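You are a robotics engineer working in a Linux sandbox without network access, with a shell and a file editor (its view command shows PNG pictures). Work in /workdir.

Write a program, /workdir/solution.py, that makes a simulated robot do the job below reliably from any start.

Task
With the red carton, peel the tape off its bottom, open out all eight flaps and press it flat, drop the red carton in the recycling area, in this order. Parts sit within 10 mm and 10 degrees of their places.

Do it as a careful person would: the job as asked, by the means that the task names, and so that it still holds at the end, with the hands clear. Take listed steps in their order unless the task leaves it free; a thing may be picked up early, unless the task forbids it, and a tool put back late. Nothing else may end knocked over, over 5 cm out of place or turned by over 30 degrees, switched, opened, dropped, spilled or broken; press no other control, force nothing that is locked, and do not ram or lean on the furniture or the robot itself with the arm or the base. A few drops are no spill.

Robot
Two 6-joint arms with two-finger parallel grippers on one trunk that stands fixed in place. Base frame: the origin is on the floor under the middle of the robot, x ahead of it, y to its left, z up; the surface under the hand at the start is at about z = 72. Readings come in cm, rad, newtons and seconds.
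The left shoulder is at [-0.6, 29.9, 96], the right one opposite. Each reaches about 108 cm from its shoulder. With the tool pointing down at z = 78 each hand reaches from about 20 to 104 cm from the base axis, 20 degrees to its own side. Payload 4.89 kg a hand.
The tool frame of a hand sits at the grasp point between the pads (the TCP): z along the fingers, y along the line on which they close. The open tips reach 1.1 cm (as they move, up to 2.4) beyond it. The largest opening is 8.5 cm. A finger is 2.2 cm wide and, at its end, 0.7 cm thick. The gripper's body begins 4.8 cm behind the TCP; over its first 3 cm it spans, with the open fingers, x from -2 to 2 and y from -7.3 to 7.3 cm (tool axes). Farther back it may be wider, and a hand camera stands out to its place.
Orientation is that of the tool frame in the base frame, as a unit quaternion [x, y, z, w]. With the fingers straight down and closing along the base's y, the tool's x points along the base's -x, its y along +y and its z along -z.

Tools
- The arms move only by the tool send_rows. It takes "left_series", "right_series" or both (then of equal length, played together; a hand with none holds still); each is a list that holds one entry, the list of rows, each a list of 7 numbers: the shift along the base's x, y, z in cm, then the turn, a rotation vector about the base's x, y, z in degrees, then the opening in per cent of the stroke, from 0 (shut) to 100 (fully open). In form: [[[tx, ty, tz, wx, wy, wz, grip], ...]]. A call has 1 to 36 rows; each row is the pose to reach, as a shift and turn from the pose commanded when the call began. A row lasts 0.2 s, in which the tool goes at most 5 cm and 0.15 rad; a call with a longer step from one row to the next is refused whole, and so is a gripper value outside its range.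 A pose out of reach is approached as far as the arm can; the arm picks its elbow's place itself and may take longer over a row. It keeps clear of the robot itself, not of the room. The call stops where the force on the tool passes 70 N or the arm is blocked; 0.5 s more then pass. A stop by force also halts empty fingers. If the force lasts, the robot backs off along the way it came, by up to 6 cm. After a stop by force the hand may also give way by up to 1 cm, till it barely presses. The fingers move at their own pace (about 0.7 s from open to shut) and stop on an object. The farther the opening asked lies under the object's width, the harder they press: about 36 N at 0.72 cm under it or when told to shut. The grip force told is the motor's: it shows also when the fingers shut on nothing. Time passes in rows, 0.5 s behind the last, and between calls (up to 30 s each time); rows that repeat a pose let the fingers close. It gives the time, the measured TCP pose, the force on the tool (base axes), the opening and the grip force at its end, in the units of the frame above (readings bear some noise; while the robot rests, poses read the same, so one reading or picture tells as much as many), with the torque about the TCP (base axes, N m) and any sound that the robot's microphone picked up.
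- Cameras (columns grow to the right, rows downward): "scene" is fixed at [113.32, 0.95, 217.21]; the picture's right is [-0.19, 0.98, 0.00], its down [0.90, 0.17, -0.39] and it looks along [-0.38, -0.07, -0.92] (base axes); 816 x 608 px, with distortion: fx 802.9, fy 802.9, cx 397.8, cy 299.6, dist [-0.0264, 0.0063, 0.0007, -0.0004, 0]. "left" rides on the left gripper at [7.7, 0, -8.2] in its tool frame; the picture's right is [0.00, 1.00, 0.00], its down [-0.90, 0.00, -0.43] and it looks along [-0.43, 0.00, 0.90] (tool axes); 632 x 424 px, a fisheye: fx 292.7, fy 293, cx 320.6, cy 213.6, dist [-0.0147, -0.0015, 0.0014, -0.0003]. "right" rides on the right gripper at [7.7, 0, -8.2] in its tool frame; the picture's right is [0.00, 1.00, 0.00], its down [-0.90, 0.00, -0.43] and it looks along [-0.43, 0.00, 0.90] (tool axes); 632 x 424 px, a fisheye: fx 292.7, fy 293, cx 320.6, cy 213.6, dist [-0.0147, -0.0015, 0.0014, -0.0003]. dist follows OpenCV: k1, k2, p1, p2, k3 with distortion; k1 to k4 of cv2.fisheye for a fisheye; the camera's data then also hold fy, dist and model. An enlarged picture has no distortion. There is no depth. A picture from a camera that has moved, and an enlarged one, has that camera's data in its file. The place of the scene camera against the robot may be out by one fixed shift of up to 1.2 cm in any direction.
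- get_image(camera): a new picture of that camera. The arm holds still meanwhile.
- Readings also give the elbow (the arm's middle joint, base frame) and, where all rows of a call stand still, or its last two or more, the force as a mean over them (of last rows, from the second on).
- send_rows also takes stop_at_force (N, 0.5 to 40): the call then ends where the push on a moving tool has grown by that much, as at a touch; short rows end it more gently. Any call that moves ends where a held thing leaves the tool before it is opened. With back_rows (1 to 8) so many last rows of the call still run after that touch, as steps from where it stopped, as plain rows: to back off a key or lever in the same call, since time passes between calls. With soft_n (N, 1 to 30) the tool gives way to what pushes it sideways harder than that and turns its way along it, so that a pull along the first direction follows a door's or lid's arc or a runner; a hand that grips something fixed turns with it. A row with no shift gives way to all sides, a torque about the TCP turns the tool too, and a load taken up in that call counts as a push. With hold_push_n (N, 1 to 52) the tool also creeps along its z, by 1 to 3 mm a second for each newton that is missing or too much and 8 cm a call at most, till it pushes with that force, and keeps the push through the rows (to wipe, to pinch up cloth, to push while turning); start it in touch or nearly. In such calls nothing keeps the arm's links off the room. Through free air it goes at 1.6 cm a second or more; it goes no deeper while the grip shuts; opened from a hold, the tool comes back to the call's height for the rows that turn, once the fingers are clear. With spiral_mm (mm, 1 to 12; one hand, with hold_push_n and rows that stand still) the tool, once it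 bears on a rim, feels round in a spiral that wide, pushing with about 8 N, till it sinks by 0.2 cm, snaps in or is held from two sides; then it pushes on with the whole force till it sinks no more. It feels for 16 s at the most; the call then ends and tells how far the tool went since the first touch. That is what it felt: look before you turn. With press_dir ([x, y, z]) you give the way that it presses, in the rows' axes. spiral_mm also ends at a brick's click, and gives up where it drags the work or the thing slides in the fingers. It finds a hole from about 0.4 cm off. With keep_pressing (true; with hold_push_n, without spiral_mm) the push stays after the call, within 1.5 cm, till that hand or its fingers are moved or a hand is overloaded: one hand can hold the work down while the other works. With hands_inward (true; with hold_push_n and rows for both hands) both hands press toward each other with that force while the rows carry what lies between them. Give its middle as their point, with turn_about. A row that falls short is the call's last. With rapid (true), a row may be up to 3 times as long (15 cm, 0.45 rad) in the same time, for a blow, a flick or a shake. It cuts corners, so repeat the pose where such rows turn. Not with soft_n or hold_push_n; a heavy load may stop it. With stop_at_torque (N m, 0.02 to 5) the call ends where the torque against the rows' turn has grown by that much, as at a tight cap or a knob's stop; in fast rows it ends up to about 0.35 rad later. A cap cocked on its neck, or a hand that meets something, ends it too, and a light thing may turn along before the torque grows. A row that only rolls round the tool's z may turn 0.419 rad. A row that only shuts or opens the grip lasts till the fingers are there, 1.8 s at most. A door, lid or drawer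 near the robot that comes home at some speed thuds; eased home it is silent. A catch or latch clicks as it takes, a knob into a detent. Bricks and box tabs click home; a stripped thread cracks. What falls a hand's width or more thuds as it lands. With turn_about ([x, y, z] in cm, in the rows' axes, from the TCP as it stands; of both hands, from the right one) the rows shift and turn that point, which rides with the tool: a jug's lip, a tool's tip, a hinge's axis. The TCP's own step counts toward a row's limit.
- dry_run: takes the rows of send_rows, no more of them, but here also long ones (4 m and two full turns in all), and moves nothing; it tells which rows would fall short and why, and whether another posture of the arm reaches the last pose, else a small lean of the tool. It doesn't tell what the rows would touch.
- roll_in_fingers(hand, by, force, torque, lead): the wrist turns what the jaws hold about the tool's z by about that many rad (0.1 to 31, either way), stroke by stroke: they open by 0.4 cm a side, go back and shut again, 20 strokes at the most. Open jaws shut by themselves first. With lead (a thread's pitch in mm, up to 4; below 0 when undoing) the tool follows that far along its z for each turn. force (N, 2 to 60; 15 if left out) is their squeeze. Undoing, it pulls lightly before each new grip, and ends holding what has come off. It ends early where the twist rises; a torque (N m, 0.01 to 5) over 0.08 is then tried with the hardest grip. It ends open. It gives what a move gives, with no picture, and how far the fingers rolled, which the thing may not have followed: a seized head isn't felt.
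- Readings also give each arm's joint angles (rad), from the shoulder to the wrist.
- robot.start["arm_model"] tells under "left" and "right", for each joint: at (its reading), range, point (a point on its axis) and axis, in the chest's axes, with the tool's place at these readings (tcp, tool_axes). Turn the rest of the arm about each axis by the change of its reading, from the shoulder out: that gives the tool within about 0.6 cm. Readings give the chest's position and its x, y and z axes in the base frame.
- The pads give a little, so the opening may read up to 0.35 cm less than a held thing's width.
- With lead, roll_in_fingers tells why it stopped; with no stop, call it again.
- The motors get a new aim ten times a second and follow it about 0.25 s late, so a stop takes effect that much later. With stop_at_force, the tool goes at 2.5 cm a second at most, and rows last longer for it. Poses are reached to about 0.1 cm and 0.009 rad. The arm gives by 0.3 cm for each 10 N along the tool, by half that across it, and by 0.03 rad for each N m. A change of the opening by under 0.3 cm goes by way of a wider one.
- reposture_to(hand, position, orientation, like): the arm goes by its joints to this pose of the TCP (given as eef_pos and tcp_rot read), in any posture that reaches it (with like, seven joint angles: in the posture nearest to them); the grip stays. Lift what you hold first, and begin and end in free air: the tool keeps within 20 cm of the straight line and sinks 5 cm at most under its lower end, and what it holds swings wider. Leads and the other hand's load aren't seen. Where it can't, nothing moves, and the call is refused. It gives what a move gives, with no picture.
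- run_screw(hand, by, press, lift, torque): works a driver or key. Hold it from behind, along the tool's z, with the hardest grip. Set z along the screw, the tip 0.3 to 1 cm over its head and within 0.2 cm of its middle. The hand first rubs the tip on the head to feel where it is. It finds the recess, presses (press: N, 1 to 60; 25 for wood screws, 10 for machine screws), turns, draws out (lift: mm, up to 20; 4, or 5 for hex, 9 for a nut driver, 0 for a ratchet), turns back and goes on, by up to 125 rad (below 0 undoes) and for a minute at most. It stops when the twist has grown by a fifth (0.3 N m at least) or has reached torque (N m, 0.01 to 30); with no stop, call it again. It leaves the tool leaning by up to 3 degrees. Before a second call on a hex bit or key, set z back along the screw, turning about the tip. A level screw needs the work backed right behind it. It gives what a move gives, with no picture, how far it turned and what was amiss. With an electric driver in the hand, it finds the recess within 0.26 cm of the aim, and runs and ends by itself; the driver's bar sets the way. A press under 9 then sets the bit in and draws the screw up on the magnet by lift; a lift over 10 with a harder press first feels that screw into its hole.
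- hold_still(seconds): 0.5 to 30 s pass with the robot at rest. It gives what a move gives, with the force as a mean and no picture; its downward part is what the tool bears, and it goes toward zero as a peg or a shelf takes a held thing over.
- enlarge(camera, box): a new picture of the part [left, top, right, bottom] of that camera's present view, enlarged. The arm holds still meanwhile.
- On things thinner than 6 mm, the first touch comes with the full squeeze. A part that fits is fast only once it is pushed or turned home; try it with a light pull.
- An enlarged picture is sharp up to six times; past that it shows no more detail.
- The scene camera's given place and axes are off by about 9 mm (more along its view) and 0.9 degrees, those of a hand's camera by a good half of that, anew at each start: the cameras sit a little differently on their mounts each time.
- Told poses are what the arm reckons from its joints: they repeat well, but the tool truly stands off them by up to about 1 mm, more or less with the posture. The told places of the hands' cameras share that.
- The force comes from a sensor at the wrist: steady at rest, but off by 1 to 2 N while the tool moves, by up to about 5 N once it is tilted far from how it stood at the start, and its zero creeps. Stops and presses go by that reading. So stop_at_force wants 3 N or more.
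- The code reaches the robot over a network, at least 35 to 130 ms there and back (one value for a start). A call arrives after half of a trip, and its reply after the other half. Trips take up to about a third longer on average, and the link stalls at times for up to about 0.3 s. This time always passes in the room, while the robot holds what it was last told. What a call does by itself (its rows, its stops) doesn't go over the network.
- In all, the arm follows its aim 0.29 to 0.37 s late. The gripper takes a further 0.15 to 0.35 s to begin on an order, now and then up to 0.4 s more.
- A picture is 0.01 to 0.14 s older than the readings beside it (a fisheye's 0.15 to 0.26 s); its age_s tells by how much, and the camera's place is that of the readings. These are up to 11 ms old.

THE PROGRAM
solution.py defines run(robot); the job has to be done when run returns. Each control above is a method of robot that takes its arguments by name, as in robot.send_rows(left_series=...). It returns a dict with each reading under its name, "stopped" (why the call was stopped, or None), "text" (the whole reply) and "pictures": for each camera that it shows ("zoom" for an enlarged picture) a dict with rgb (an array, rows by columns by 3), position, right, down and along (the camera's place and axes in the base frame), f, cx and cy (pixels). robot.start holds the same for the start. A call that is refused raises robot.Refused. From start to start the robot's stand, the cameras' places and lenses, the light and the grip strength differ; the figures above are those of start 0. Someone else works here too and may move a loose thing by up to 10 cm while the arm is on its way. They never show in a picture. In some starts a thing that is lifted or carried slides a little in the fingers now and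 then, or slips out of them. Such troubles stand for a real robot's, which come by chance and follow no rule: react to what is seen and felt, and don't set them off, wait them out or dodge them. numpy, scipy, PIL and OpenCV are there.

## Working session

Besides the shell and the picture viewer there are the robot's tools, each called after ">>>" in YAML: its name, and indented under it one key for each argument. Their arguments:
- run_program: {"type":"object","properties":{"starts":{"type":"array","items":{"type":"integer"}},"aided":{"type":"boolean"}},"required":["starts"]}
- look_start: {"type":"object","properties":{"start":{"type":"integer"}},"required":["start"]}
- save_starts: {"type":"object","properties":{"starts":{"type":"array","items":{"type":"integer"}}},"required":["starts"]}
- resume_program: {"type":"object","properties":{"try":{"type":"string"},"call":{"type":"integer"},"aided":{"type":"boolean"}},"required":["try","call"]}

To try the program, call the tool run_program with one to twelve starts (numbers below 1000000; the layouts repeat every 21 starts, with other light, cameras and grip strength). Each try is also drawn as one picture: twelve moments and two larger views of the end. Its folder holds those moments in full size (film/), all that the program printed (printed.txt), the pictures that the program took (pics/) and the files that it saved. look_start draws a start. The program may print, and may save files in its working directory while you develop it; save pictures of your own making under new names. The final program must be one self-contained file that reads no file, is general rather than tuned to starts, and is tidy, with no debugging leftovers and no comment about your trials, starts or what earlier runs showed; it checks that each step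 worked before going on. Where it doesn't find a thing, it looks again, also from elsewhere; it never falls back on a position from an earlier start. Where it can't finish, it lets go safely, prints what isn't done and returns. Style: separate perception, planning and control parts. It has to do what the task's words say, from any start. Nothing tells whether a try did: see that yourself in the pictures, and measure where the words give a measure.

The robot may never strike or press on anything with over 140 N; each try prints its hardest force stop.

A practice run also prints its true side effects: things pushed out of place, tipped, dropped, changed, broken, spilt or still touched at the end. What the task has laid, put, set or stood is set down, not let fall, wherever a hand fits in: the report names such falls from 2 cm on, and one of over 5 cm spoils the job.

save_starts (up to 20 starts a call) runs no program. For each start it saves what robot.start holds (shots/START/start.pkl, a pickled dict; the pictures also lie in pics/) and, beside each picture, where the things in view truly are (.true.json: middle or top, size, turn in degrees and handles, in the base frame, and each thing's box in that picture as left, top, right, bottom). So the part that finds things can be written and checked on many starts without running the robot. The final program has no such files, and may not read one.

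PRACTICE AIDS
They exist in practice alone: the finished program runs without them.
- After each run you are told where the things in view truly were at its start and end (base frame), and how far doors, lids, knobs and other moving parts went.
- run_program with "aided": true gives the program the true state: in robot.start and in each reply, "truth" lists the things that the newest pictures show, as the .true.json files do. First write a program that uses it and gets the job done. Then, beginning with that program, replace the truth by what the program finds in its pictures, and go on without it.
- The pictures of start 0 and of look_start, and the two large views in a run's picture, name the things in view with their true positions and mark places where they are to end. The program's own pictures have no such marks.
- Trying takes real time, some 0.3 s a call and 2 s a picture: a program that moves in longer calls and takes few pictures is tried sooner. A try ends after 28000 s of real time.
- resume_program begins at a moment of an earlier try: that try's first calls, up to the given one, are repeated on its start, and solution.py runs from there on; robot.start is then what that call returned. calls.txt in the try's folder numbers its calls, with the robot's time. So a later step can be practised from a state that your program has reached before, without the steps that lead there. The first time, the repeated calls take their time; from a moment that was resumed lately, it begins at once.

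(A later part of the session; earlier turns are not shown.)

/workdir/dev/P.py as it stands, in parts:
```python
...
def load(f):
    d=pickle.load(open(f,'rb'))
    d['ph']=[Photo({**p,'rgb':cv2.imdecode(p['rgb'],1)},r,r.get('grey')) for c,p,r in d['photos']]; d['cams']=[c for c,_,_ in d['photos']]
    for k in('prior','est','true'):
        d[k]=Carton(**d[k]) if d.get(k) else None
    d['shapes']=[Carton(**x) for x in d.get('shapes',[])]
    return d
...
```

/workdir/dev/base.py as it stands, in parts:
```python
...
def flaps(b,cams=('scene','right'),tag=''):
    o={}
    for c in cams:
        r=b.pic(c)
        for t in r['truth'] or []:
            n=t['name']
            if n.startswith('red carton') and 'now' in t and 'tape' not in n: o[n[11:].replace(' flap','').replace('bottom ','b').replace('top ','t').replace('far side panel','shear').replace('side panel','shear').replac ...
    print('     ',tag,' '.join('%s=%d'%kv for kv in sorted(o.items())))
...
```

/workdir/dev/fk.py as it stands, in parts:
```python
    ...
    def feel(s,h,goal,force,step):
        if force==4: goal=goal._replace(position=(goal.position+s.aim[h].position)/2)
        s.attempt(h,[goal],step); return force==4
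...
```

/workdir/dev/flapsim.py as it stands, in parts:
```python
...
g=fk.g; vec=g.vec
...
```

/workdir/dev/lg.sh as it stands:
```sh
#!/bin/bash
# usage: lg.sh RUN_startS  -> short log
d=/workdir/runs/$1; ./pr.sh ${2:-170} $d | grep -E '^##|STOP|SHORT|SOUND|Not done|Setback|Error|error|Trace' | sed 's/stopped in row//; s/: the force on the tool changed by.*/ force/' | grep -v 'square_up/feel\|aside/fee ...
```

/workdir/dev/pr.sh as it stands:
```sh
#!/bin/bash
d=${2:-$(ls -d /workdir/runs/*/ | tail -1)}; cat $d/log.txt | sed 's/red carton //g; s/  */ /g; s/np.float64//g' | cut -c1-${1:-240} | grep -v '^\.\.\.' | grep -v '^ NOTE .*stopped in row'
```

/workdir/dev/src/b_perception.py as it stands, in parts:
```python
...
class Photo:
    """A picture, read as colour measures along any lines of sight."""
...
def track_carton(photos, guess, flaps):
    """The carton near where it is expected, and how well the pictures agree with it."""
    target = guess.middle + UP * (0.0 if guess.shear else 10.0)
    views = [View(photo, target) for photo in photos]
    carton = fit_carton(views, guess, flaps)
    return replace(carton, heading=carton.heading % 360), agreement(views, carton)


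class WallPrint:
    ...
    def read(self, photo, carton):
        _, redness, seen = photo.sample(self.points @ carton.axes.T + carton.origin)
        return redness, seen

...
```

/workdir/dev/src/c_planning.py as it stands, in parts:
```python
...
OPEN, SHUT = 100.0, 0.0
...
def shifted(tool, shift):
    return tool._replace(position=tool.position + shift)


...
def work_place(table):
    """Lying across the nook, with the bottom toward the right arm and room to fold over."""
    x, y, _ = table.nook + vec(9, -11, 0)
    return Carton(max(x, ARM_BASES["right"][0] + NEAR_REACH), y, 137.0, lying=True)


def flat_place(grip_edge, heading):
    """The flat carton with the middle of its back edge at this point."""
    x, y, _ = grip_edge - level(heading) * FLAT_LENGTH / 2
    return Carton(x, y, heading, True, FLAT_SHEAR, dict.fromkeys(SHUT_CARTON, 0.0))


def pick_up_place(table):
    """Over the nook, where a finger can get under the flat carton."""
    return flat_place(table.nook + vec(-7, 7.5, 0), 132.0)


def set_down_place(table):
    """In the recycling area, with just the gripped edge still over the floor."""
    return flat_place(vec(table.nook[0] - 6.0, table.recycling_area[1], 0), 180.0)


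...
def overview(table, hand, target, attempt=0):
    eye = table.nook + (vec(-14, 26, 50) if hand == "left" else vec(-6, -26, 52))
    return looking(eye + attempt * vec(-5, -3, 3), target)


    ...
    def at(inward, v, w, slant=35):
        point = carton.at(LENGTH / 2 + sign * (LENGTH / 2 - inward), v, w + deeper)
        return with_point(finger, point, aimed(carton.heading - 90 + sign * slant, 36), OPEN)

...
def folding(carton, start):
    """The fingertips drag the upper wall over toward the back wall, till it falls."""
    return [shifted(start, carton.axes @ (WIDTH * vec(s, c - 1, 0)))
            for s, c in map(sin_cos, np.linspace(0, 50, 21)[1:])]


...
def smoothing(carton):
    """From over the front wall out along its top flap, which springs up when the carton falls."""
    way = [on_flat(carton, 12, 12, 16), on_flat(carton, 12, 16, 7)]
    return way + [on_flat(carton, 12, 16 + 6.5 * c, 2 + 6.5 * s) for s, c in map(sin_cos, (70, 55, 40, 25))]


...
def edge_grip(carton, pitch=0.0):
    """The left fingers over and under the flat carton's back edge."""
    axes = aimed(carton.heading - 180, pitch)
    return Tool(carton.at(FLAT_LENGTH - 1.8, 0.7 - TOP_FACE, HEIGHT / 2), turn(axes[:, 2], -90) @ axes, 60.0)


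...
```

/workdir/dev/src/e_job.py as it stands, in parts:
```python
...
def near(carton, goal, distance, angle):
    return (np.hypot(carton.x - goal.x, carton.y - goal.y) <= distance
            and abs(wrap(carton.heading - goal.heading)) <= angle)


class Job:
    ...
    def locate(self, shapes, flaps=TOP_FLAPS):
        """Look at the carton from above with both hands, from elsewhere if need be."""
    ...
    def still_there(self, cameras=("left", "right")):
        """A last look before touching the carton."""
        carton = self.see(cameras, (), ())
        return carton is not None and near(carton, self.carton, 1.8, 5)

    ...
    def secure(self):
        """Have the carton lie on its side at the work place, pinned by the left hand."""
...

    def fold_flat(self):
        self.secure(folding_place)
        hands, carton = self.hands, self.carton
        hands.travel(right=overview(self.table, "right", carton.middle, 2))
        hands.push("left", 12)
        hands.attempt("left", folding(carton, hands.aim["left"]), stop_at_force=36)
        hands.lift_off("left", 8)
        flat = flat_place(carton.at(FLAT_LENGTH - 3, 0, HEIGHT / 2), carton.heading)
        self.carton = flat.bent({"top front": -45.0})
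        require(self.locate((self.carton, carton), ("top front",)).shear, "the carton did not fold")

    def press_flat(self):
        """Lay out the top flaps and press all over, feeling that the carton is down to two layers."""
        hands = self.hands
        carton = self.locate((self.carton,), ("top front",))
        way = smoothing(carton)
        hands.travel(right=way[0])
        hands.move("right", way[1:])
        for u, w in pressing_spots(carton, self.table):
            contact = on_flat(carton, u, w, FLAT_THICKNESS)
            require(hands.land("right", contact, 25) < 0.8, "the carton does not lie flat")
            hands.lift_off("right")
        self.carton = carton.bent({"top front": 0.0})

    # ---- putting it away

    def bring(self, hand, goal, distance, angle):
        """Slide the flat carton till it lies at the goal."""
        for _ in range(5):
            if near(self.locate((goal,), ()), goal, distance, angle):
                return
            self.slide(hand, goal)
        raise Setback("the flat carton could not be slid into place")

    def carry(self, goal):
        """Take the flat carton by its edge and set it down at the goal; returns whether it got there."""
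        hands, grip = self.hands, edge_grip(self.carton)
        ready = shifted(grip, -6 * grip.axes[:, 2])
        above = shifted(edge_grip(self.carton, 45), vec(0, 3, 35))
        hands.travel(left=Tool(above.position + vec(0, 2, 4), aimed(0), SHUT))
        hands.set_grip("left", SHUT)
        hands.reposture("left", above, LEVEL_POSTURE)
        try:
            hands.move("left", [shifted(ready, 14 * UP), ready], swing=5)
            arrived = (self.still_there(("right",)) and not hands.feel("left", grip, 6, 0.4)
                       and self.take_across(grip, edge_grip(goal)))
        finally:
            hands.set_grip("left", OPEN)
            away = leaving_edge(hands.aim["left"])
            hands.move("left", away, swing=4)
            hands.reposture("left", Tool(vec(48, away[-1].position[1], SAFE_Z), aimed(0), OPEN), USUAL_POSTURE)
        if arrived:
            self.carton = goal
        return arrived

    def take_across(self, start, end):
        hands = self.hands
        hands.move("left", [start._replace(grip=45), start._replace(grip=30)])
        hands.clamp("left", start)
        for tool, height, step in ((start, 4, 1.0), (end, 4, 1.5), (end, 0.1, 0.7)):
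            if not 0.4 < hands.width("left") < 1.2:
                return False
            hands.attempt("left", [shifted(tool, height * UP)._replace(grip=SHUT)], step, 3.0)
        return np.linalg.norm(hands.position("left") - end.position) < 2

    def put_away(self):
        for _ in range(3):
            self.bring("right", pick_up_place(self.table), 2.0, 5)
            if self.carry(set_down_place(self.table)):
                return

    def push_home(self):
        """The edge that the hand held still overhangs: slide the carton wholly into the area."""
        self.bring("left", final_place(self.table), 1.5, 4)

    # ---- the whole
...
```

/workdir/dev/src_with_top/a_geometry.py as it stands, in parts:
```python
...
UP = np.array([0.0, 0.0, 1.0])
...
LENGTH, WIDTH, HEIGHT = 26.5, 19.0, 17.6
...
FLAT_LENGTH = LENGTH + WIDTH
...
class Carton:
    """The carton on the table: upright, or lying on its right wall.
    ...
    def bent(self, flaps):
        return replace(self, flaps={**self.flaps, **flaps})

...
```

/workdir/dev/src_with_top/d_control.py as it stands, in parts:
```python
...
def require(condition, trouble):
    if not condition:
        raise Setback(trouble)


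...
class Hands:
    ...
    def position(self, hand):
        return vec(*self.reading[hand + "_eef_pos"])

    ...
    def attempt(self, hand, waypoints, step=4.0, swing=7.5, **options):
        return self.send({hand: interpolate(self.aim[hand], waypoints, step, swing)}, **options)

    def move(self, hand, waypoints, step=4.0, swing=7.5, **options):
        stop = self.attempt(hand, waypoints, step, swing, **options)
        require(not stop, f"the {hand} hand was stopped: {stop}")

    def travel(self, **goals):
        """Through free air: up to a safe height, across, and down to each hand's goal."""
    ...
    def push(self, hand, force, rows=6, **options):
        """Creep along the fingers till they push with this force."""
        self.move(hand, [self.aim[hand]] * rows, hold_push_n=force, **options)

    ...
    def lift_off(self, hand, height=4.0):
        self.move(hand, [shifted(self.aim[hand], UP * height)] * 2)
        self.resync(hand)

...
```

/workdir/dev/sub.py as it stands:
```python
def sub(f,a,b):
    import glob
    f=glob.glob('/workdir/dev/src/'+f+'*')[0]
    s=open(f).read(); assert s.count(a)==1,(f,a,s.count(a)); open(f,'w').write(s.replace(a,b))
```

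```bash
cd /workdir/dev; cat > ed.py <<'EOF'
from sub import sub
sub('e', '''    def fold_flat(self):
        self.secure(folding_place)
        hands, carton = self.hands, self.carton
        hands.travel(right=overview(self.table, "right", carton.middle, 2))
        hands.push("left", 12)
        hands.attempt("left", folding(carton, hands.aim["left"]), stop_at_force=36)
        hands.lift_off("left", 8)
        flat = flat_place(carton.at(FLAT_LENGTH - 3, 0, HEIGHT / 2), carton.heading)
        self.carton = flat.bent({"top front": -45.0})
        require(self.locate((self.carton, carton), ("top front",)).shear, "the carton did not fold")

    def press_flat(self):
        """Lay out the top flaps and press all over, feeling that the carton is down to two layers."""
        hands = self.hands
        carton = self.locate((self.carton,), ("top front",))
        way = smoothing(carton)
        hands.travel(right=way[0])
        hands.move("right", way[1:])
''', '''    def fold_over(self):
        hands, carton = self.hands, self.carton
        hands.travel(right=overview(self.table, "right", carton.middle, 2))
        hands.push("left", 12)
        hands.attempt("left", folding(carton, hands.aim["left"]), stop_at_force=36)
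        hands.lift_off("left", 8)
        flat = flat_place(carton.at(FLAT_LENGTH - 3, 0, HEIGHT / 2), carton.heading)
        self.carton = flat.bent({"top front": -45.0})

    def fold_flat(self):
        if not self.carton.shear:
            self.secure()
            self.fold_over()
        shapes = (self.carton, work_place(self.table).bent(self.bottom))
        require(self.locate(shapes, ("top front",)).shear, "the carton did not fold")

    def press_flat(self):
        """Lay out the top flaps and press all over, feeling that the carton is down to two layers."""
        hands = self.hands
        carton = self.locate((self.carton,), ("top front",))
        way = smoothing(carton)
        hands.travel(right=way[0])
        require(self.still_there(), "the carton has been moved")
        hands.move("right", way[1:])
''')
sub('e', '''        self.carton = carton.bent({"top front": 0.0})
''', '''        self.carton = carton.bent({"top front": 0.0})
        pressed = self.locate((self.carton,), ("top front",))
        require(near(pressed, carton, 3, 6) and pressed.flaps["top front"] > -20, "a flap still stands up")
''')
sub('e', '''        """Take the flat carton by its edge and set it down at the goal; returns whether it got there."""''',
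'''        """Take the flat carton by its edge and set it down at the goal."""''')
sub('e', '''            arrived = (self.still_there(("right",)) and not hands.feel("left", grip, 6, 0.4)
                       and self.take_across(grip, edge_grip(goal)))
''', '''            if self.still_there(("right",)) and not hands.feel("left", grip, 6, 0.4):
                self.take_across(grip, goal)
''')
sub('e', '''        if arrived:
            self.carton = goal
        return arrived

    def take_across(self, start, end):
        hands = self.hands
''', '''
    def take_across(self, start, goal):
        hands, end = self.hands, edge_grip(goal)
''')
sub('e', '''                return False
            hands.attempt("left", [shifted(tool, height * UP)._replace(grip=SHUT)], step, 3.0)
        return np.linalg.norm(hands.position("left") - end.position) < 2

    def put_away(self):
        for _ in range(3):
            self.bring("right", pick_up_place(self.table), 2.0, 5)
            if self.carry(set_down_place(self.table)):
                return
''', '''                return
            hands.attempt("left", [shifted(tool, height * UP)._replace(grip=SHUT)], step, 3.0)
        self.carton = goal

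    def put_away(self):
        """A carton that slips out early is taken again; otherwise it is slid the rest of the way."""
        start, goal = pick_up_place(self.table), set_down_place(self.table)
        for _ in range(3):
            self.bring("right", start, 2.0, 5)
            self.carry(goal)
            if not near(self.locate((goal,), ()), start, 14, 180):
                return
''')
EOF
python3 ed.py && python3 fk.py 0 1 2 && ./build.sh aid.py; cat exp0.py aidlite.py; head -50 exp.py
```

```text
START 0
     call 131 reposture [  19.   17.   81.  -41.  -70. -111.] err0.000
     call 141 reposture [24.  4. 92. 96. 90. 24.] err0.000
The red carton lies flat in the recycling area.
time 323 calls 150
START 1
     call 131 reposture [   7.    4.   97.  -42.  -62. -122.] err0.000
     call 141 reposture [ 12.  -4. 100.  96.  90.  12.] err0.000
The red carton lies flat in the recycling area.
time 324 calls 150
START 2
     call 131 reposture [  17.   23.   73.  -44.  -69. -113.] err0.000
     call 141 reposture [24.  4. 92. 96. 90. 24.] err0.000
The red carton lies flat in the recycling area.
time 324 calls 150

np.set_printoptions(precision=2, suppress=True, linewidth=200)
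def tape(robot):
    T = {}
    for c in ('right', 'scene'):
        for t in robot.get_image(camera=c).get('truth') or []:
            if 'tape' in t['name']: T[(t['name'], tuple(t.get('pivot', ())))] = t
    c = Carton(74.3, -18.5, 137.0, True)
    return ' '.join('%s%s' % ('%.0f' % t['now'] if 'now' in t else 'tab', c.local(vec(*t.get('centre', t.get('middle'))))[[0, 2]].round(1)) for k, t in T.items() if c.local(vec(*t.get('centre', t.get('middle'))))[0] > -10)
def setup(robot, c):
    job = Job(robot); job.carton = c; job.table = Table(vec(64.5, 39.5, 72)); job.hands.strength['right'] = 16
    return job, job.hands
def show(h, c, tag, F0=0):
    F = (F0 - h.force('right')) @ c.axes
    print(tag, 'Fu%.1f Fw%.1f Fv%.1f w%.2f g%.1f' % (F[0], F[2], F[1], h.width('right'), h.squeeze('right')), 'p', c.local(h.position('right')), (h.reading['stopped'] or '')[:60])

def quiet(f):
    def run(robot):
        import contextlib, traceback
        with open('log.txt', 'w') as o, contextlib.redirect_stdout(o):
            try: f(robot)
            except Exception: print(traceback.format_exc()[-800:])
    return run
def _truth_carton(T):
    flaps = {n[11:-5]: t['now'] for n, t in T.items() if n.startswith('red carton') and n.endswith('flap')}
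    for n, v in (('red carton side panel', -9.65), ('red carton far side panel', 9.65)):
        if n in T:
            t = T[n]; w = unit(t['axis']); u = unit(vec(*t['centre']) - t['pivot']); u = turn(w, -np.sign(v) * 0.66) @ u
            R = frame(w, u); O = vec(*t['centre']) - R @ vec(13.25, v, 8.8); a = t['now']; s, c = sin_cos(a)
            if v > 0: O = O - R @ vec(19 * s, 19 * (c - 1), 0)
            lying = R[2, 1] > 0.7
            m = O + R @ (vec((LENGTH + WIDTH * s) / 2, -9.8, 8.8) if lying else vec(13.25, 0, 0))
            tilt = np.degrees(np.arccos(np.clip(R[2, 1] if lying else R[2, 2], -1, 1)))
            return Carton(m[0], m[1], heading_of(R[:, 0]) % 360, lying, a, {**SHUT_CARTON, **flaps}), tilt, m[2], flaps
    return None, 0, 0, flaps


def _fl(f):
    return ' '.join('%s%s%.0f' % (k[0].upper(), k.split()[1][0], f[k]) for k in TOP_FLAPS + BOTTOM_FLAPS if k in f)


def _desc(c):
    return 'None' if c is None else '(%.2f,%.2f,%.1f)%s sh%.0f' % (c.x, c.y, c.heading, 'L' if c.lying else 'U', c.shear)


def st(robot, h, tag):
    T = {}
    for cam in ('left', 'scene'):
        T.update({t['name']: t for t in robot.get_image(camera=cam).get('truth') or []})
    t, tilt, z, fl = _truth_carton(T)
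    print(tag, _desc(t), 'tilt%.0f' % tilt, _fl({k: v for k, v in fl.items() if k in ('top left', 'top right', 'top back')}), h.force('left').round(1), (h.reading['stopped'] or '')[:40])
@quiet
def run(robot):
    c = Carton(66.97,-25.23,138.3, True); job, h = setup(robot, c)
    h.aim['left'] = top_end_view(c)
    for out, v, p in ((10, 3, 46), (6.5, 0.5, 46), (6.8, 5, 46), (7, 10, 46), (6, 14, 46), (11, 12, 55), (11.5, 4, 55), (8, 1, 50), (4.5, -1, 50)):
        h.move('left', [at_top_end(c, out, v, p)], 1.5); st(robot, h, (out, v, p))
    for a in (44, 22, 0):
        s, k = sin_cos(a); h.move('left', [at_top_end(c, 7.5 * k - s, 7.5 * s + k - SIDE, 58 - 10 * s)], 1.5); st(robot, h, a)
    h.move('left', [at_top_end(c, 10, -4, 58), top_end_view(c)], 2); st(robot, h, 'out')
```

>>> run_program:
  starts: [25,26,27]
  aided: true

```text
start 25: the program ran to its end; ended at 367 s after 222 calls; force stops 0; side effects: none; picture: runs/048_start25/film.png
truly, at the start (base frame, cm): red carton middle [54.0, -11.0, 80.8], turned -87.0 degrees; recycling area top [83.5, 22.0, 72.0], turned -90.0 degrees; red carton top front flap middle [50.2, -11.2, 91.9], turned to -53.3 degrees (shut 90.0, open 0.0); red carton top right flap middle [67.5, -16.3, 92.4], turned to 51.2 degrees (shut 90.0, open 0.0); red carton top left flap middle [66.9, -2.9, 93.7], turned to 27.4 degrees (shut 90.0, open 0.0); red carton side panel middle [67.7, -20.0, 80.8], turned to -0.0 degrees (shut 0.0, open 88.0); green-marked carton top front flap middle [83.2, -33.9, 95.6], turned to -1.0 degrees (shut 90.0, open 0.0); red carton top back flap middle [82.8, -9.7, 93.3], turned to -28.7 degrees (shut 90.0, open 0.0); red carton far side panel middle [66.8, -0.7,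 80.8], turned to 0.0 degrees (shut 0.0, open 88.0); red carton bottom front flap middle [58.8, -10.8, 72.5], turned to 89.9 degrees (shut 90.0, open 0.0)
truly, at the end (base frame, cm): red carton middle [96.9, 21.7, 72.7], turned 0.0 degrees; recycling area top [83.5, 22.0, 72.0], turned -90.0 degrees; green-marked carton top front flap middle [83.2, -33.9, 95.6], turned to -1.0 degrees (shut 90.0, open 0.0)
truly, parts that move: red carton top front flap turns from 90 (shut) to 0 (open) degrees: -53.3 at the start, -56.3 to 0.3 on the way, -2.1 at the end; red carton top right flap turns from 90 (shut) to 0 (open) degrees: 51.2 at the start, -0.1 to 53.3 on the way, 1.6 at the end; red carton top left flap turns from 90 (shut) to 0 (open) degrees: 27.4 at the start, -89.8 to 27.4 on the way, 0.1 at the end; red carton side panel turns from 0 (shut) to 88 (open) degrees: -0 at the start, -0.9 to 88.5 on the way, 88.5 at the end; green-marked carton top front flap turns from 90 (shut) to 0 (open) degrees: -1 at the start, -1 to -1 on the way, -1 at the end; red carton top back flap turns from 90 (shut) to 0 (open) degrees: -28.7 at the start, -30.4 to -0 on the way, -0 at the end; red carton far side panel turns from 0 (shut) to 88 (open) degrees: 0 at the start, -0.9 to 88.5 on the way, 88.5 at the end; red carton bottom front flap turns from 90 (shut) to 0 (open) degrees: 89.9 at the start, -5.4 to 92.1 on the way, -0 at the end
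The red carton lies flat in the recycling area.

start 26: the program ran to its end; ended at 372 s after 222 calls; force stops 0; side effects: none; picture: runs/048_start26/film.png
truly, at the start (base frame, cm): red carton middle [64.0, -21.0, 80.8], turned -87.0 degrees; recycling area top [93.5, 12.0, 72.0], turned -90.0 degrees; red carton top front flap middle [60.2, -21.2, 91.9], turned to -53.3 degrees (shut 90.0, open 0.0); red carton top right flap middle [77.5, -26.3, 92.4], turned to 51.2 degrees (shut 90.0, open 0.0); red carton top left flap middle [76.9, -12.9, 93.7], turned to 27.4 degrees (shut 90.0, open 0.0)
truly, at the end (base frame, cm): red carton middle [105.8, 11.7, 72.7], turned 0.0 degrees; recycling area top [93.5, 12.0, 72.0], turned -90.0 degrees; green-marked carton top front flap middle [93.3, -43.9, 95.6], turned to -1.0 degrees (shut 90.0, open 0.0)
truly, parts that move: red carton top front flap turns from 90 (shut) to 0 (open) degrees: -53.3 at the start, -55.6 to 0.2 on the way, -1.4 at the end; red carton top right flap turns from 90 (shut) to 0 (open) degrees: 51.2 at the start, -0 to 51.6 on the way, 1.3 at the end; red carton top left flap turns from 90 (shut) to 0 (open) degrees: 27.4 at the start, -90.7 to 27.4 on the way, 0.1 at the end; red carton side panel turns from 0 (shut) to 88 (open) degrees: -0 at the start, -0.8 to 88.5 on the way, 88.5 at the end; red carton top back flap turns from 90 (shut) to 0 (open) degrees: -28.7 at the start, -29.4 to -0 on the way, -0 at the end; green-marked carton top front flap turns from 90 (shut) to 0 (open) degrees: -1 at the start, -1 to -1 on the way, -1 at the end; red carton far side panel turns from 0 (shut) to 88 (open) degrees: 0 at the start, -0.8 to 88.5 on the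 way, 88.5 at the end; red carton bottom front flap turns from 90 (shut) to 0 (open) degrees: 89.9 at the start, -5.5 to 93.6 on the way, -0 at the end
The red carton lies flat in the recycling area.

start 27: the program ran to its end; ended at 402 s after 224 calls; force stops 0; side effects: none; picture: runs/048_start27/film.png
truly, at the start (base frame, cm): red carton middle [59.0, -21.0, 80.8], turned -87.0 degrees; recycling area top [88.5, 12.0, 72.0], turned -90.0 degrees; red carton top front flap middle [55.2, -21.2, 91.9], turned to -53.3 degrees (shut 90.0, open 0.0); red carton top right flap middle [72.5, -26.3, 92.4], turned to 51.2 degrees (shut 90.0, open 0.0); red carton top left flap middle [71.9, -12.9, 93.7], turned to 27.4 degrees (shut 90.0, open 0.0); red carton side panel middle [72.7, -30.0, 80.8], turned to -0.0 degrees (shut 0.0, open 88.0); green-marked carton top front flap middle [88.3, -43.9, 95.6], turned to -1.0 degrees (shut 90.0, open 0.0); red carton top back flap middle [87.8, -19.6, 93.3], turned to -28.7 degrees (shut 90.0, open 0.0); red carton tape length middle [60.7, -20.9, 72.0], turned to -0.1 degrees (shut 0.0, open 165.0); red carton far side panel middle [71.8, -10.7, 80.8], turned to 0.0 degrees (shut 0.0, open 88.0); red carton bottom front flap middle [63.8, -20.8, 72.5], turned to 89.9 degrees (shut 90.0, open 0.0)
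truly, at the end (base frame, cm): red carton middle [102.1, 11.7, 72.7], turned 0.0 degrees; recycling area top [88.5, 12.0, 72.0], turned -90.0 degrees; green-marked carton top front flap middle [88.3, -43.9, 95.6], turned to -1.0 degrees (shut 90.0, open 0.0)
truly, parts that move: red carton top front flap turns from 90 (shut) to 0 (open) degrees: -53.3 at the start, -57.1 to 0.2 on the way, -1.5 at the end; red carton top right flap turns from 90 (shut) to 0 (open) degrees: 51.2 at the start, -0 to 51.8 on the way, 1.1 at the end; red carton top left flap turns from 90 (shut) to 0 (open) degrees: 27.4 at the start, -93.3 to 27.4 on the way, 0.1 at the end; red carton side panel turns from 0 (shut) to 88 (open) degrees: -0 at the start, -1 to 88.5 on the way, 88.5 at the end; green-marked carton top front flap turns from 90 (shut) to 0 (open) degrees: -1 at the start, -1 to -1 on the way, -1 at the end; red carton top back flap turns from 90 (shut) to 0 (open) degrees: -28.7 at the start, -31.1 to -0 on the way, -0 at the end; red carton tape length turns from 0 (shut) to 165 (open) degrees: -0.1 at the start, -0.6 to 158.1 on the way, 7.7 at the end; red carton far side panel turns from 0 (shut) to 88 (open) degrees: 0 at the start, -1 to 88.5 on the way, 88.5 at the end
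The red carton lies flat in the recycling area.
```

```bash
cd /workdir/dev; for s in 25 26 27; do echo == $s; ./lg.sh 048_start$s 150 | grep -E 'press_flat|put_away|push_home|STOP|SOUND|Setback|flap bottom' | grep -v true; done
```

```text
== 25
86 t155 peel_tape/peel_bottom/put_tape_aside r[ 44.55 -92. 74.65] F[-1.6 0.4 0.1] w0.04 g21 STOP  8 (right hand): the force on the tool 
## see07 flap bottom left -0.86 (66.46,-8.46,137.4)L sh-0 Tf-56 Tr49 Tb-30 Tl0 Bf92 Br84 Bb92 Bl84
## see08 flap bottom left 0.67 (66.56,-8.46,137.4)L sh-0 Tf-55 Tr48 Tb-29 Tl6 Bf92 Br82 Bb99 Bl-5
## see09 flap bottom right -0.99 (66.56,-8.46,137.4)L sh-0 Tf-55 Tr48 Tb-29 Tl6 Bf92 Br82 Bb99 Bl-5
## see10 flap bottom right 0.50 (66.56,-8.46,137.4)L sh-0 Tf-55 Tr48 Tb-29 Tl10 Bf92 Br10 Bb100 Bl-4
## see11 flap bottom front -0.55 (66.56,-8.46,137.4)L sh-0 Tf-55 Tr48 Tb-29 Tl11 Bf92 Br10 Bb100 Bl-4
## see12 flap bottom front 0.77 (66.56,-8.46,137.4)L sh-0 Tf-55 Tr47 Tb-29 Tl13 Bf-5 Br7 Bb100 Bl-5
## see13 flap bottom back -0.92 (66.56,-8.46,137.4)L sh-0 Tf-55 Tr47 Tb-29 Tl13 Bf-5 Br7 Bb99 Bl-5
## see14 flap bottom back 0.88 (66.56,-8.46,137.4)L sh-0 Tf-55 Tr47 Tb-29 Tl15 Bf-5 Br5 Bb-5 Bl-5
## see16 press_flat/locate 0.2s fit0.95 est (60.22,-2.79,137.1)L sh88 Tf-12
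## see17 press_flat/still_there 0.2s fit0.94 est (59.98,-2.67,136.8)L sh88 
## see18 press_flat/locate 0.2s fit0.94 est (60.22,-2.79,137.1)L sh88 Tf22
## see19 put_away/bring/locate 0.1s fit0.94 est (60.22,-2.79,137.1)L sh88 
## see20 put_away/bring/slide/still_there 0.2s fit0.95 est (60.22,-3.09,137.1)L sh88 
## see21 put_away/bring/locate 0.2s fit0.94 est (63.30,-6.48,132.5)L sh88 
## see22 put_away/carry/still_there 0.1s fit0.94 est (62.94,-6.00,132.9)L sh88 
## see23 put_away/locate 0.2s fit0.94 est (72.37,22.20,180.0)L sh88 
## see24 push_home/bring/locate 0.2s fit0.94 est (72.37,22.20,180.4)L sh88 
## see25 push_home/bring/slide/still_there 0.2s fit0.95 est (72.77,22.50,180.7)L sh88 
## see26 push_home/bring/locate 0.2s fit0.94 est (84.17,21.74,180.0)L sh88 
== 26
86 t160 peel_tape/peel_bottom/put_tape_aside r[ 53.73 -92.08 74.73] F[-0.6 0.1 1. ] w0.03 g34 STOP  8 (right hand): the force on the too
## see07 flap bottom left -0.88 (74.09,-19.98,137.0)L sh-1 Tf-55 Tr47 Tb-29 Tl17 Bf93 Br84 Bb92 Bl84
## see08 flap bottom left 0.68 (74.10,-19.99,137.0)L sh-1 Tf-55 Tr47 Tb-29 Tl18 Bf93 Br84 Bb92 Bl-4
## see09 flap bottom right -0.82 (74.10,-19.99,137.0)L sh-1 Tf-55 Tr47 Tb-29 Tl18 Bf93 Br84 Bb92 Bl-4
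## see10 flap bottom right 0.85 (74.10,-19.99,137.0)L sh-1 Tf-54 Tr46 Tb-29 Tl19 Bf93 Br8 Bb94 Bl-4
## see11 flap bottom front -0.66 (74.10,-19.99,137.0)L sh-1 Tf-54 Tr46 Tb-29 Tl19 Bf93 Br8 Bb94 Bl-4
## see12 flap bottom front 0.99 (74.10,-19.99,137.0)L sh-1 Tf-54 Tr46 Tb-29 Tl20 Bf-5 Br4 Bb94 Bl-5
## see13 flap bottom back -0.96 (74.10,-19.99,137.0)L sh-1 Tf-54 Tr46 Tb-29 Tl20 Bf-5 Br4 Bb94 Bl-5
## see14 flap bottom back 0.93 (74.10,-19.99,137.0)L sh-1 Tf-54 Tr46 Tb-29 Tl21 Bf-5 Br3 Bb-5 Bl-5
## see16 press_flat/locate 0.2s fit0.96 est (68.16,-15.25,138.3)L sh88 Tf-28
## see17 press_flat/still_there 0.2s fit0.97 est (68.04,-15.07,139.2)L sh88 
## see18 press_flat/locate 0.2s fit0.97 est (68.16,-15.37,138.7)L sh88 Tf0
## see19 put_away/bring/locate 0.1s fit0.97 est (68.16,-15.25,138.7)L sh88 
## see20 put_away/bring/slide/still_there 0.2s fit0.98 est (68.16,-14.95,138.7)L sh88 
## see21 put_away/bring/locate 0.2s fit0.97 est (72.67,-17.48,132.4)L sh88 
## see22 put_away/carry/still_there 0.1s fit0.97 est (73.07,-17.48,131.8)L sh88 
## see23 put_away/locate 0.2s fit0.96 est (81.38,10.62,180.0)L sh88 
## see24 push_home/bring/locate 0.2s fit0.96 est (81.25,10.50,179.6)L sh88 
## see25 push_home/bring/slide/still_there 0.2s fit0.97 est (81.38,10.50,179.6)L sh88 
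## see26 push_home/bring/locate 0.1s fit0.95 est (93.25,10.62,180.4)L sh88 
== 27
88 t174 peel_tape/peel_bottom/put_tape_aside r[ 49.31 -92.03 74.72] F[0.6 0.2 2. ] w0.04 g31 STOP  8 (right hand): the force on the tool
## see07 flap bottom left -0.75 (68.09,-19.58,137.0)L sh-1 Tf-56 Tr47 Tb-30 Tl-0 Bf91 Br84 Bb91 Bl84
## see08 flap bottom left 0.70 (68.09,-19.58,137.0)L sh-1 Tf-56 Tr47 Tb-30 Tl7 Bf91 Br81 Bb97 Bl-4
## see09 flap bottom right -0.72 (68.09,-19.58,137.0)L sh-1 Tf-56 Tr47 Tb-30 Tl7 Bf91 Br81 Bb97 Bl-3
## see10 flap bottom right 0.87 (68.09,-19.58,137.0)L sh-1 Tf-56 Tr46 Tb-30 Tl13 Bf91 Br10 Bb102 Bl-3
## see11 flap bottom front -0.66 (68.09,-19.58,137.0)L sh-1 Tf-56 Tr46 Tb-30 Tl13 Bf91 Br11 Bb102 Bl-3
## see12 flap bottom front 0.98 (68.09,-19.58,137.0)L sh-1 Tf-56 Tr46 Tb-30 Tl16 Bf-5 Br5 Bb102 Bl-4
## see13 flap bottom back -0.55 (68.09,-19.58,137.0)L sh-1 Tf-56 Tr46 Tb-30 Tl16 Bf-5 Br6 Bb102 Bl-4
## see14 flap bottom back 0.98 (68.09,-19.58,137.0)L sh-1 Tf-56 Tr45 Tb-29 Tl19 Bf-5 Br4 Bb-5 Bl-4
## see16 press_flat/locate 0.2s fit0.97 est (62.33,-14.96,139.1)L sh88 Tf-45
## see17 press_flat/still_there 0.2s fit0.96 est (62.33,-14.96,139.1)L sh88 
## see18 press_flat/locate 0.2s fit0.97 est (62.45,-14.96,139.1)L sh88 Tf-3
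## see19 put_away/bring/locate 0.1s fit0.97 est (62.45,-14.96,139.4)L sh88 
## see20 put_away/bring/slide/still_there 0.2s fit0.96 est (62.75,-15.14,139.1)L sh88 
## see21 put_away/bring/locate 0.1s fit0.96 est (68.30,-17.53,132.0)L sh88 
## see22 put_away/carry/still_there 0.1s fit0.98 est (68.30,-16.95,132.0)L sh88 
## see23 put_away/locate 0.2s fit0.95 est (76.83,10.87,180.0)L sh88 
## see24 push_home/bring/locate 0.2s fit0.95 est (76.83,10.87,179.6)L sh88 
## see25 push_home/bring/slide/still_there 0.2s fit0.96 est (77.65,11.17,179.6)L sh88 
## see26 push_home/bring/locate 0.2s fit0.94 est (89.00,10.87,180.0)L sh88 
```

View /workdir/runs/048_start27/film.png

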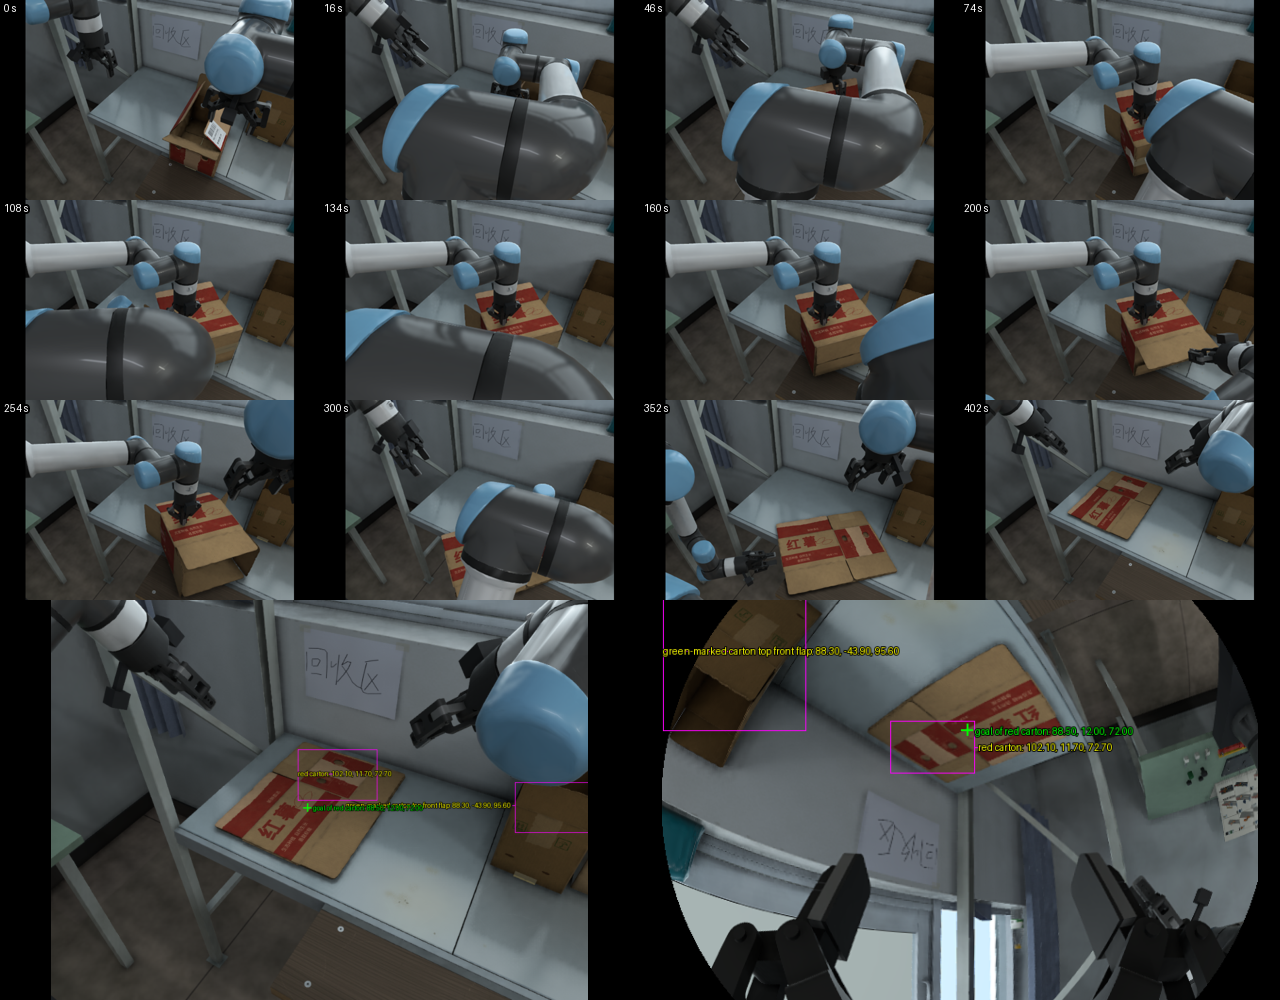

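```bash
cd /workdir/dev; cat t.py | head -40; ls ../runs/*/see*.pkl | wc -l; cat > tf.py <<'EOF'
import pickle,glob,types,sys,numpy as np,cv2
m=types.ModuleType('sol'); sys.modules['sol']=m
exec(''.join(open('/workdir/dev/src/'+f).read() for f in('a_geometry.py','b_perception.py','c_planning.py','d_control.py','e_job.py')),m.__dict__); g=m
def photos(d):
    out=[]
    for cam,p,r in d['photos']:
        p={**p,'rgb':cv2.imdecode(p['rgb'],1)}; out.append((cam,g.Photo(p,r,r['grey'])))
    return out
if __name__=='__main__':
  for run in sorted(glob.glob('/workdir/runs/0[2-4]*')):
    row=[]; done=set()
    for f in sorted(glob.glob(run+'/see*.pkl')):
        d=pickle.load(open(f,'rb')); tag=d['tag']
        k='pre' if tag.endswith('press_flat/locate') and 'pre' not in done else 'post' if tag.endswith('put_away/bring/locate') else None
        if not k or k in done or not d.get('est'): continue
        done.add(k)
        try: ph=[p for c,p in photos(d)][:2]
        except Exception as e: continue
        c=g.Carton(**d['est']).bent({'top front':0.0})
        e,fit=g.track_carton(ph,c,('top front',))
        row.append('%s %.0f (true %s)'%(k,e.flaps['top front'],d['T'].get('red carton top front flap',{}).get('now')))
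    if row: print(run[-12:],*row)
EOF
python3 tf.py
```

```text
from flapsim import *
import cv2
def shape(grip,pitch,v,roll=0):
    R=g.aimed(0,pitch)@g.turn(vec(0,0,1),roll); tip=np.interp(grip,(0,50,100),(2.35,2.1,1.1))
    P=np.vstack(list(grip3d.gripper(grip).values()))-vec(0,0,tip); Q=P@R.T; Q=Q[Q[:,2]+v<9.35]
    return Q[:,:2],Q[:,2].min()+v
im=np.full((600,1500,3),255,np.uint8)
for k,(gr,pi,v,ro) in enumerate([(100,36,-4,0),(100,20,-1,0),(55,36,-4,0),(0,36,-4,0),(0,36,-2,90)]):
    Q,lo=shape(gr,pi,v,ro); print(lo)
    for x in range(0,600,20): cv2.line(im,(k*300,x),(k*300+300,x),(235,235,235))
    for q in Q: cv2.circle(im,(int(k*300+150-q[1]*18),int(40-q[0]*18)),3,(0,0,0),-1)
cv2.imwrite('/workdir/v/m.jpg',im)
840
s/027_start3 pre -40 (true None) post -3 (true None)
s/027_start4 pre -22 (true None) post 22 (true None)
s/027_start5 pre -12 (true None) post 22 (true None)
s/027_start6 pre -22 (true None) post 22 (true None)
s/027_start7 pre -8 (true None) post 22 (true None)
s/027_start8 pre -22 (true None) post 22 (true None)
/028_start10 pre -48 (true None) post 0 (true None)
/028_start11 pre -15 (true None) post 22 (true None)
/028_start12 pre -40 (true None) post 0 (true None)
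/028_start13 pre -50 (true None) post 2 (true None)
/028_start14 pre -22 (true None) post 22 (true None)
/028_start16 pre -51 (true None) post 22 (true None)
/028_start17 pre -45 (true None) post 0 (true None)
/028_start18 pre -18 (true None) post 22 (true None)
/028_start19 pre -38 (true None) post 0 (true None)
s/028_start9 pre -45 (true None) post 0 (true None)
/042_start15 pre -15 (true None) post 22 (true None)
s/042_start3 pre -42 (true None) post -3 (true None)
s/042_start4 pre -22 (true None) post 22 (true None)
/045_start15 pre -12 (true None) post 22 (true None)
/045_start20 pre -48 (true None) post -3 (true None)
/045_start21 pre -26 (true None) post 22 (true None)
/045_start22 pre -45 (true None) post 0 (true None)
/046_start23 pre -40 (true None) post -4 (true None)
/048_start25 pre -12 (true None) post 22 (true None)
/048_start26 pre -30 (true None) post 0 (true None)
/048_start27 pre -45 (true None) post 0 (true None)
```

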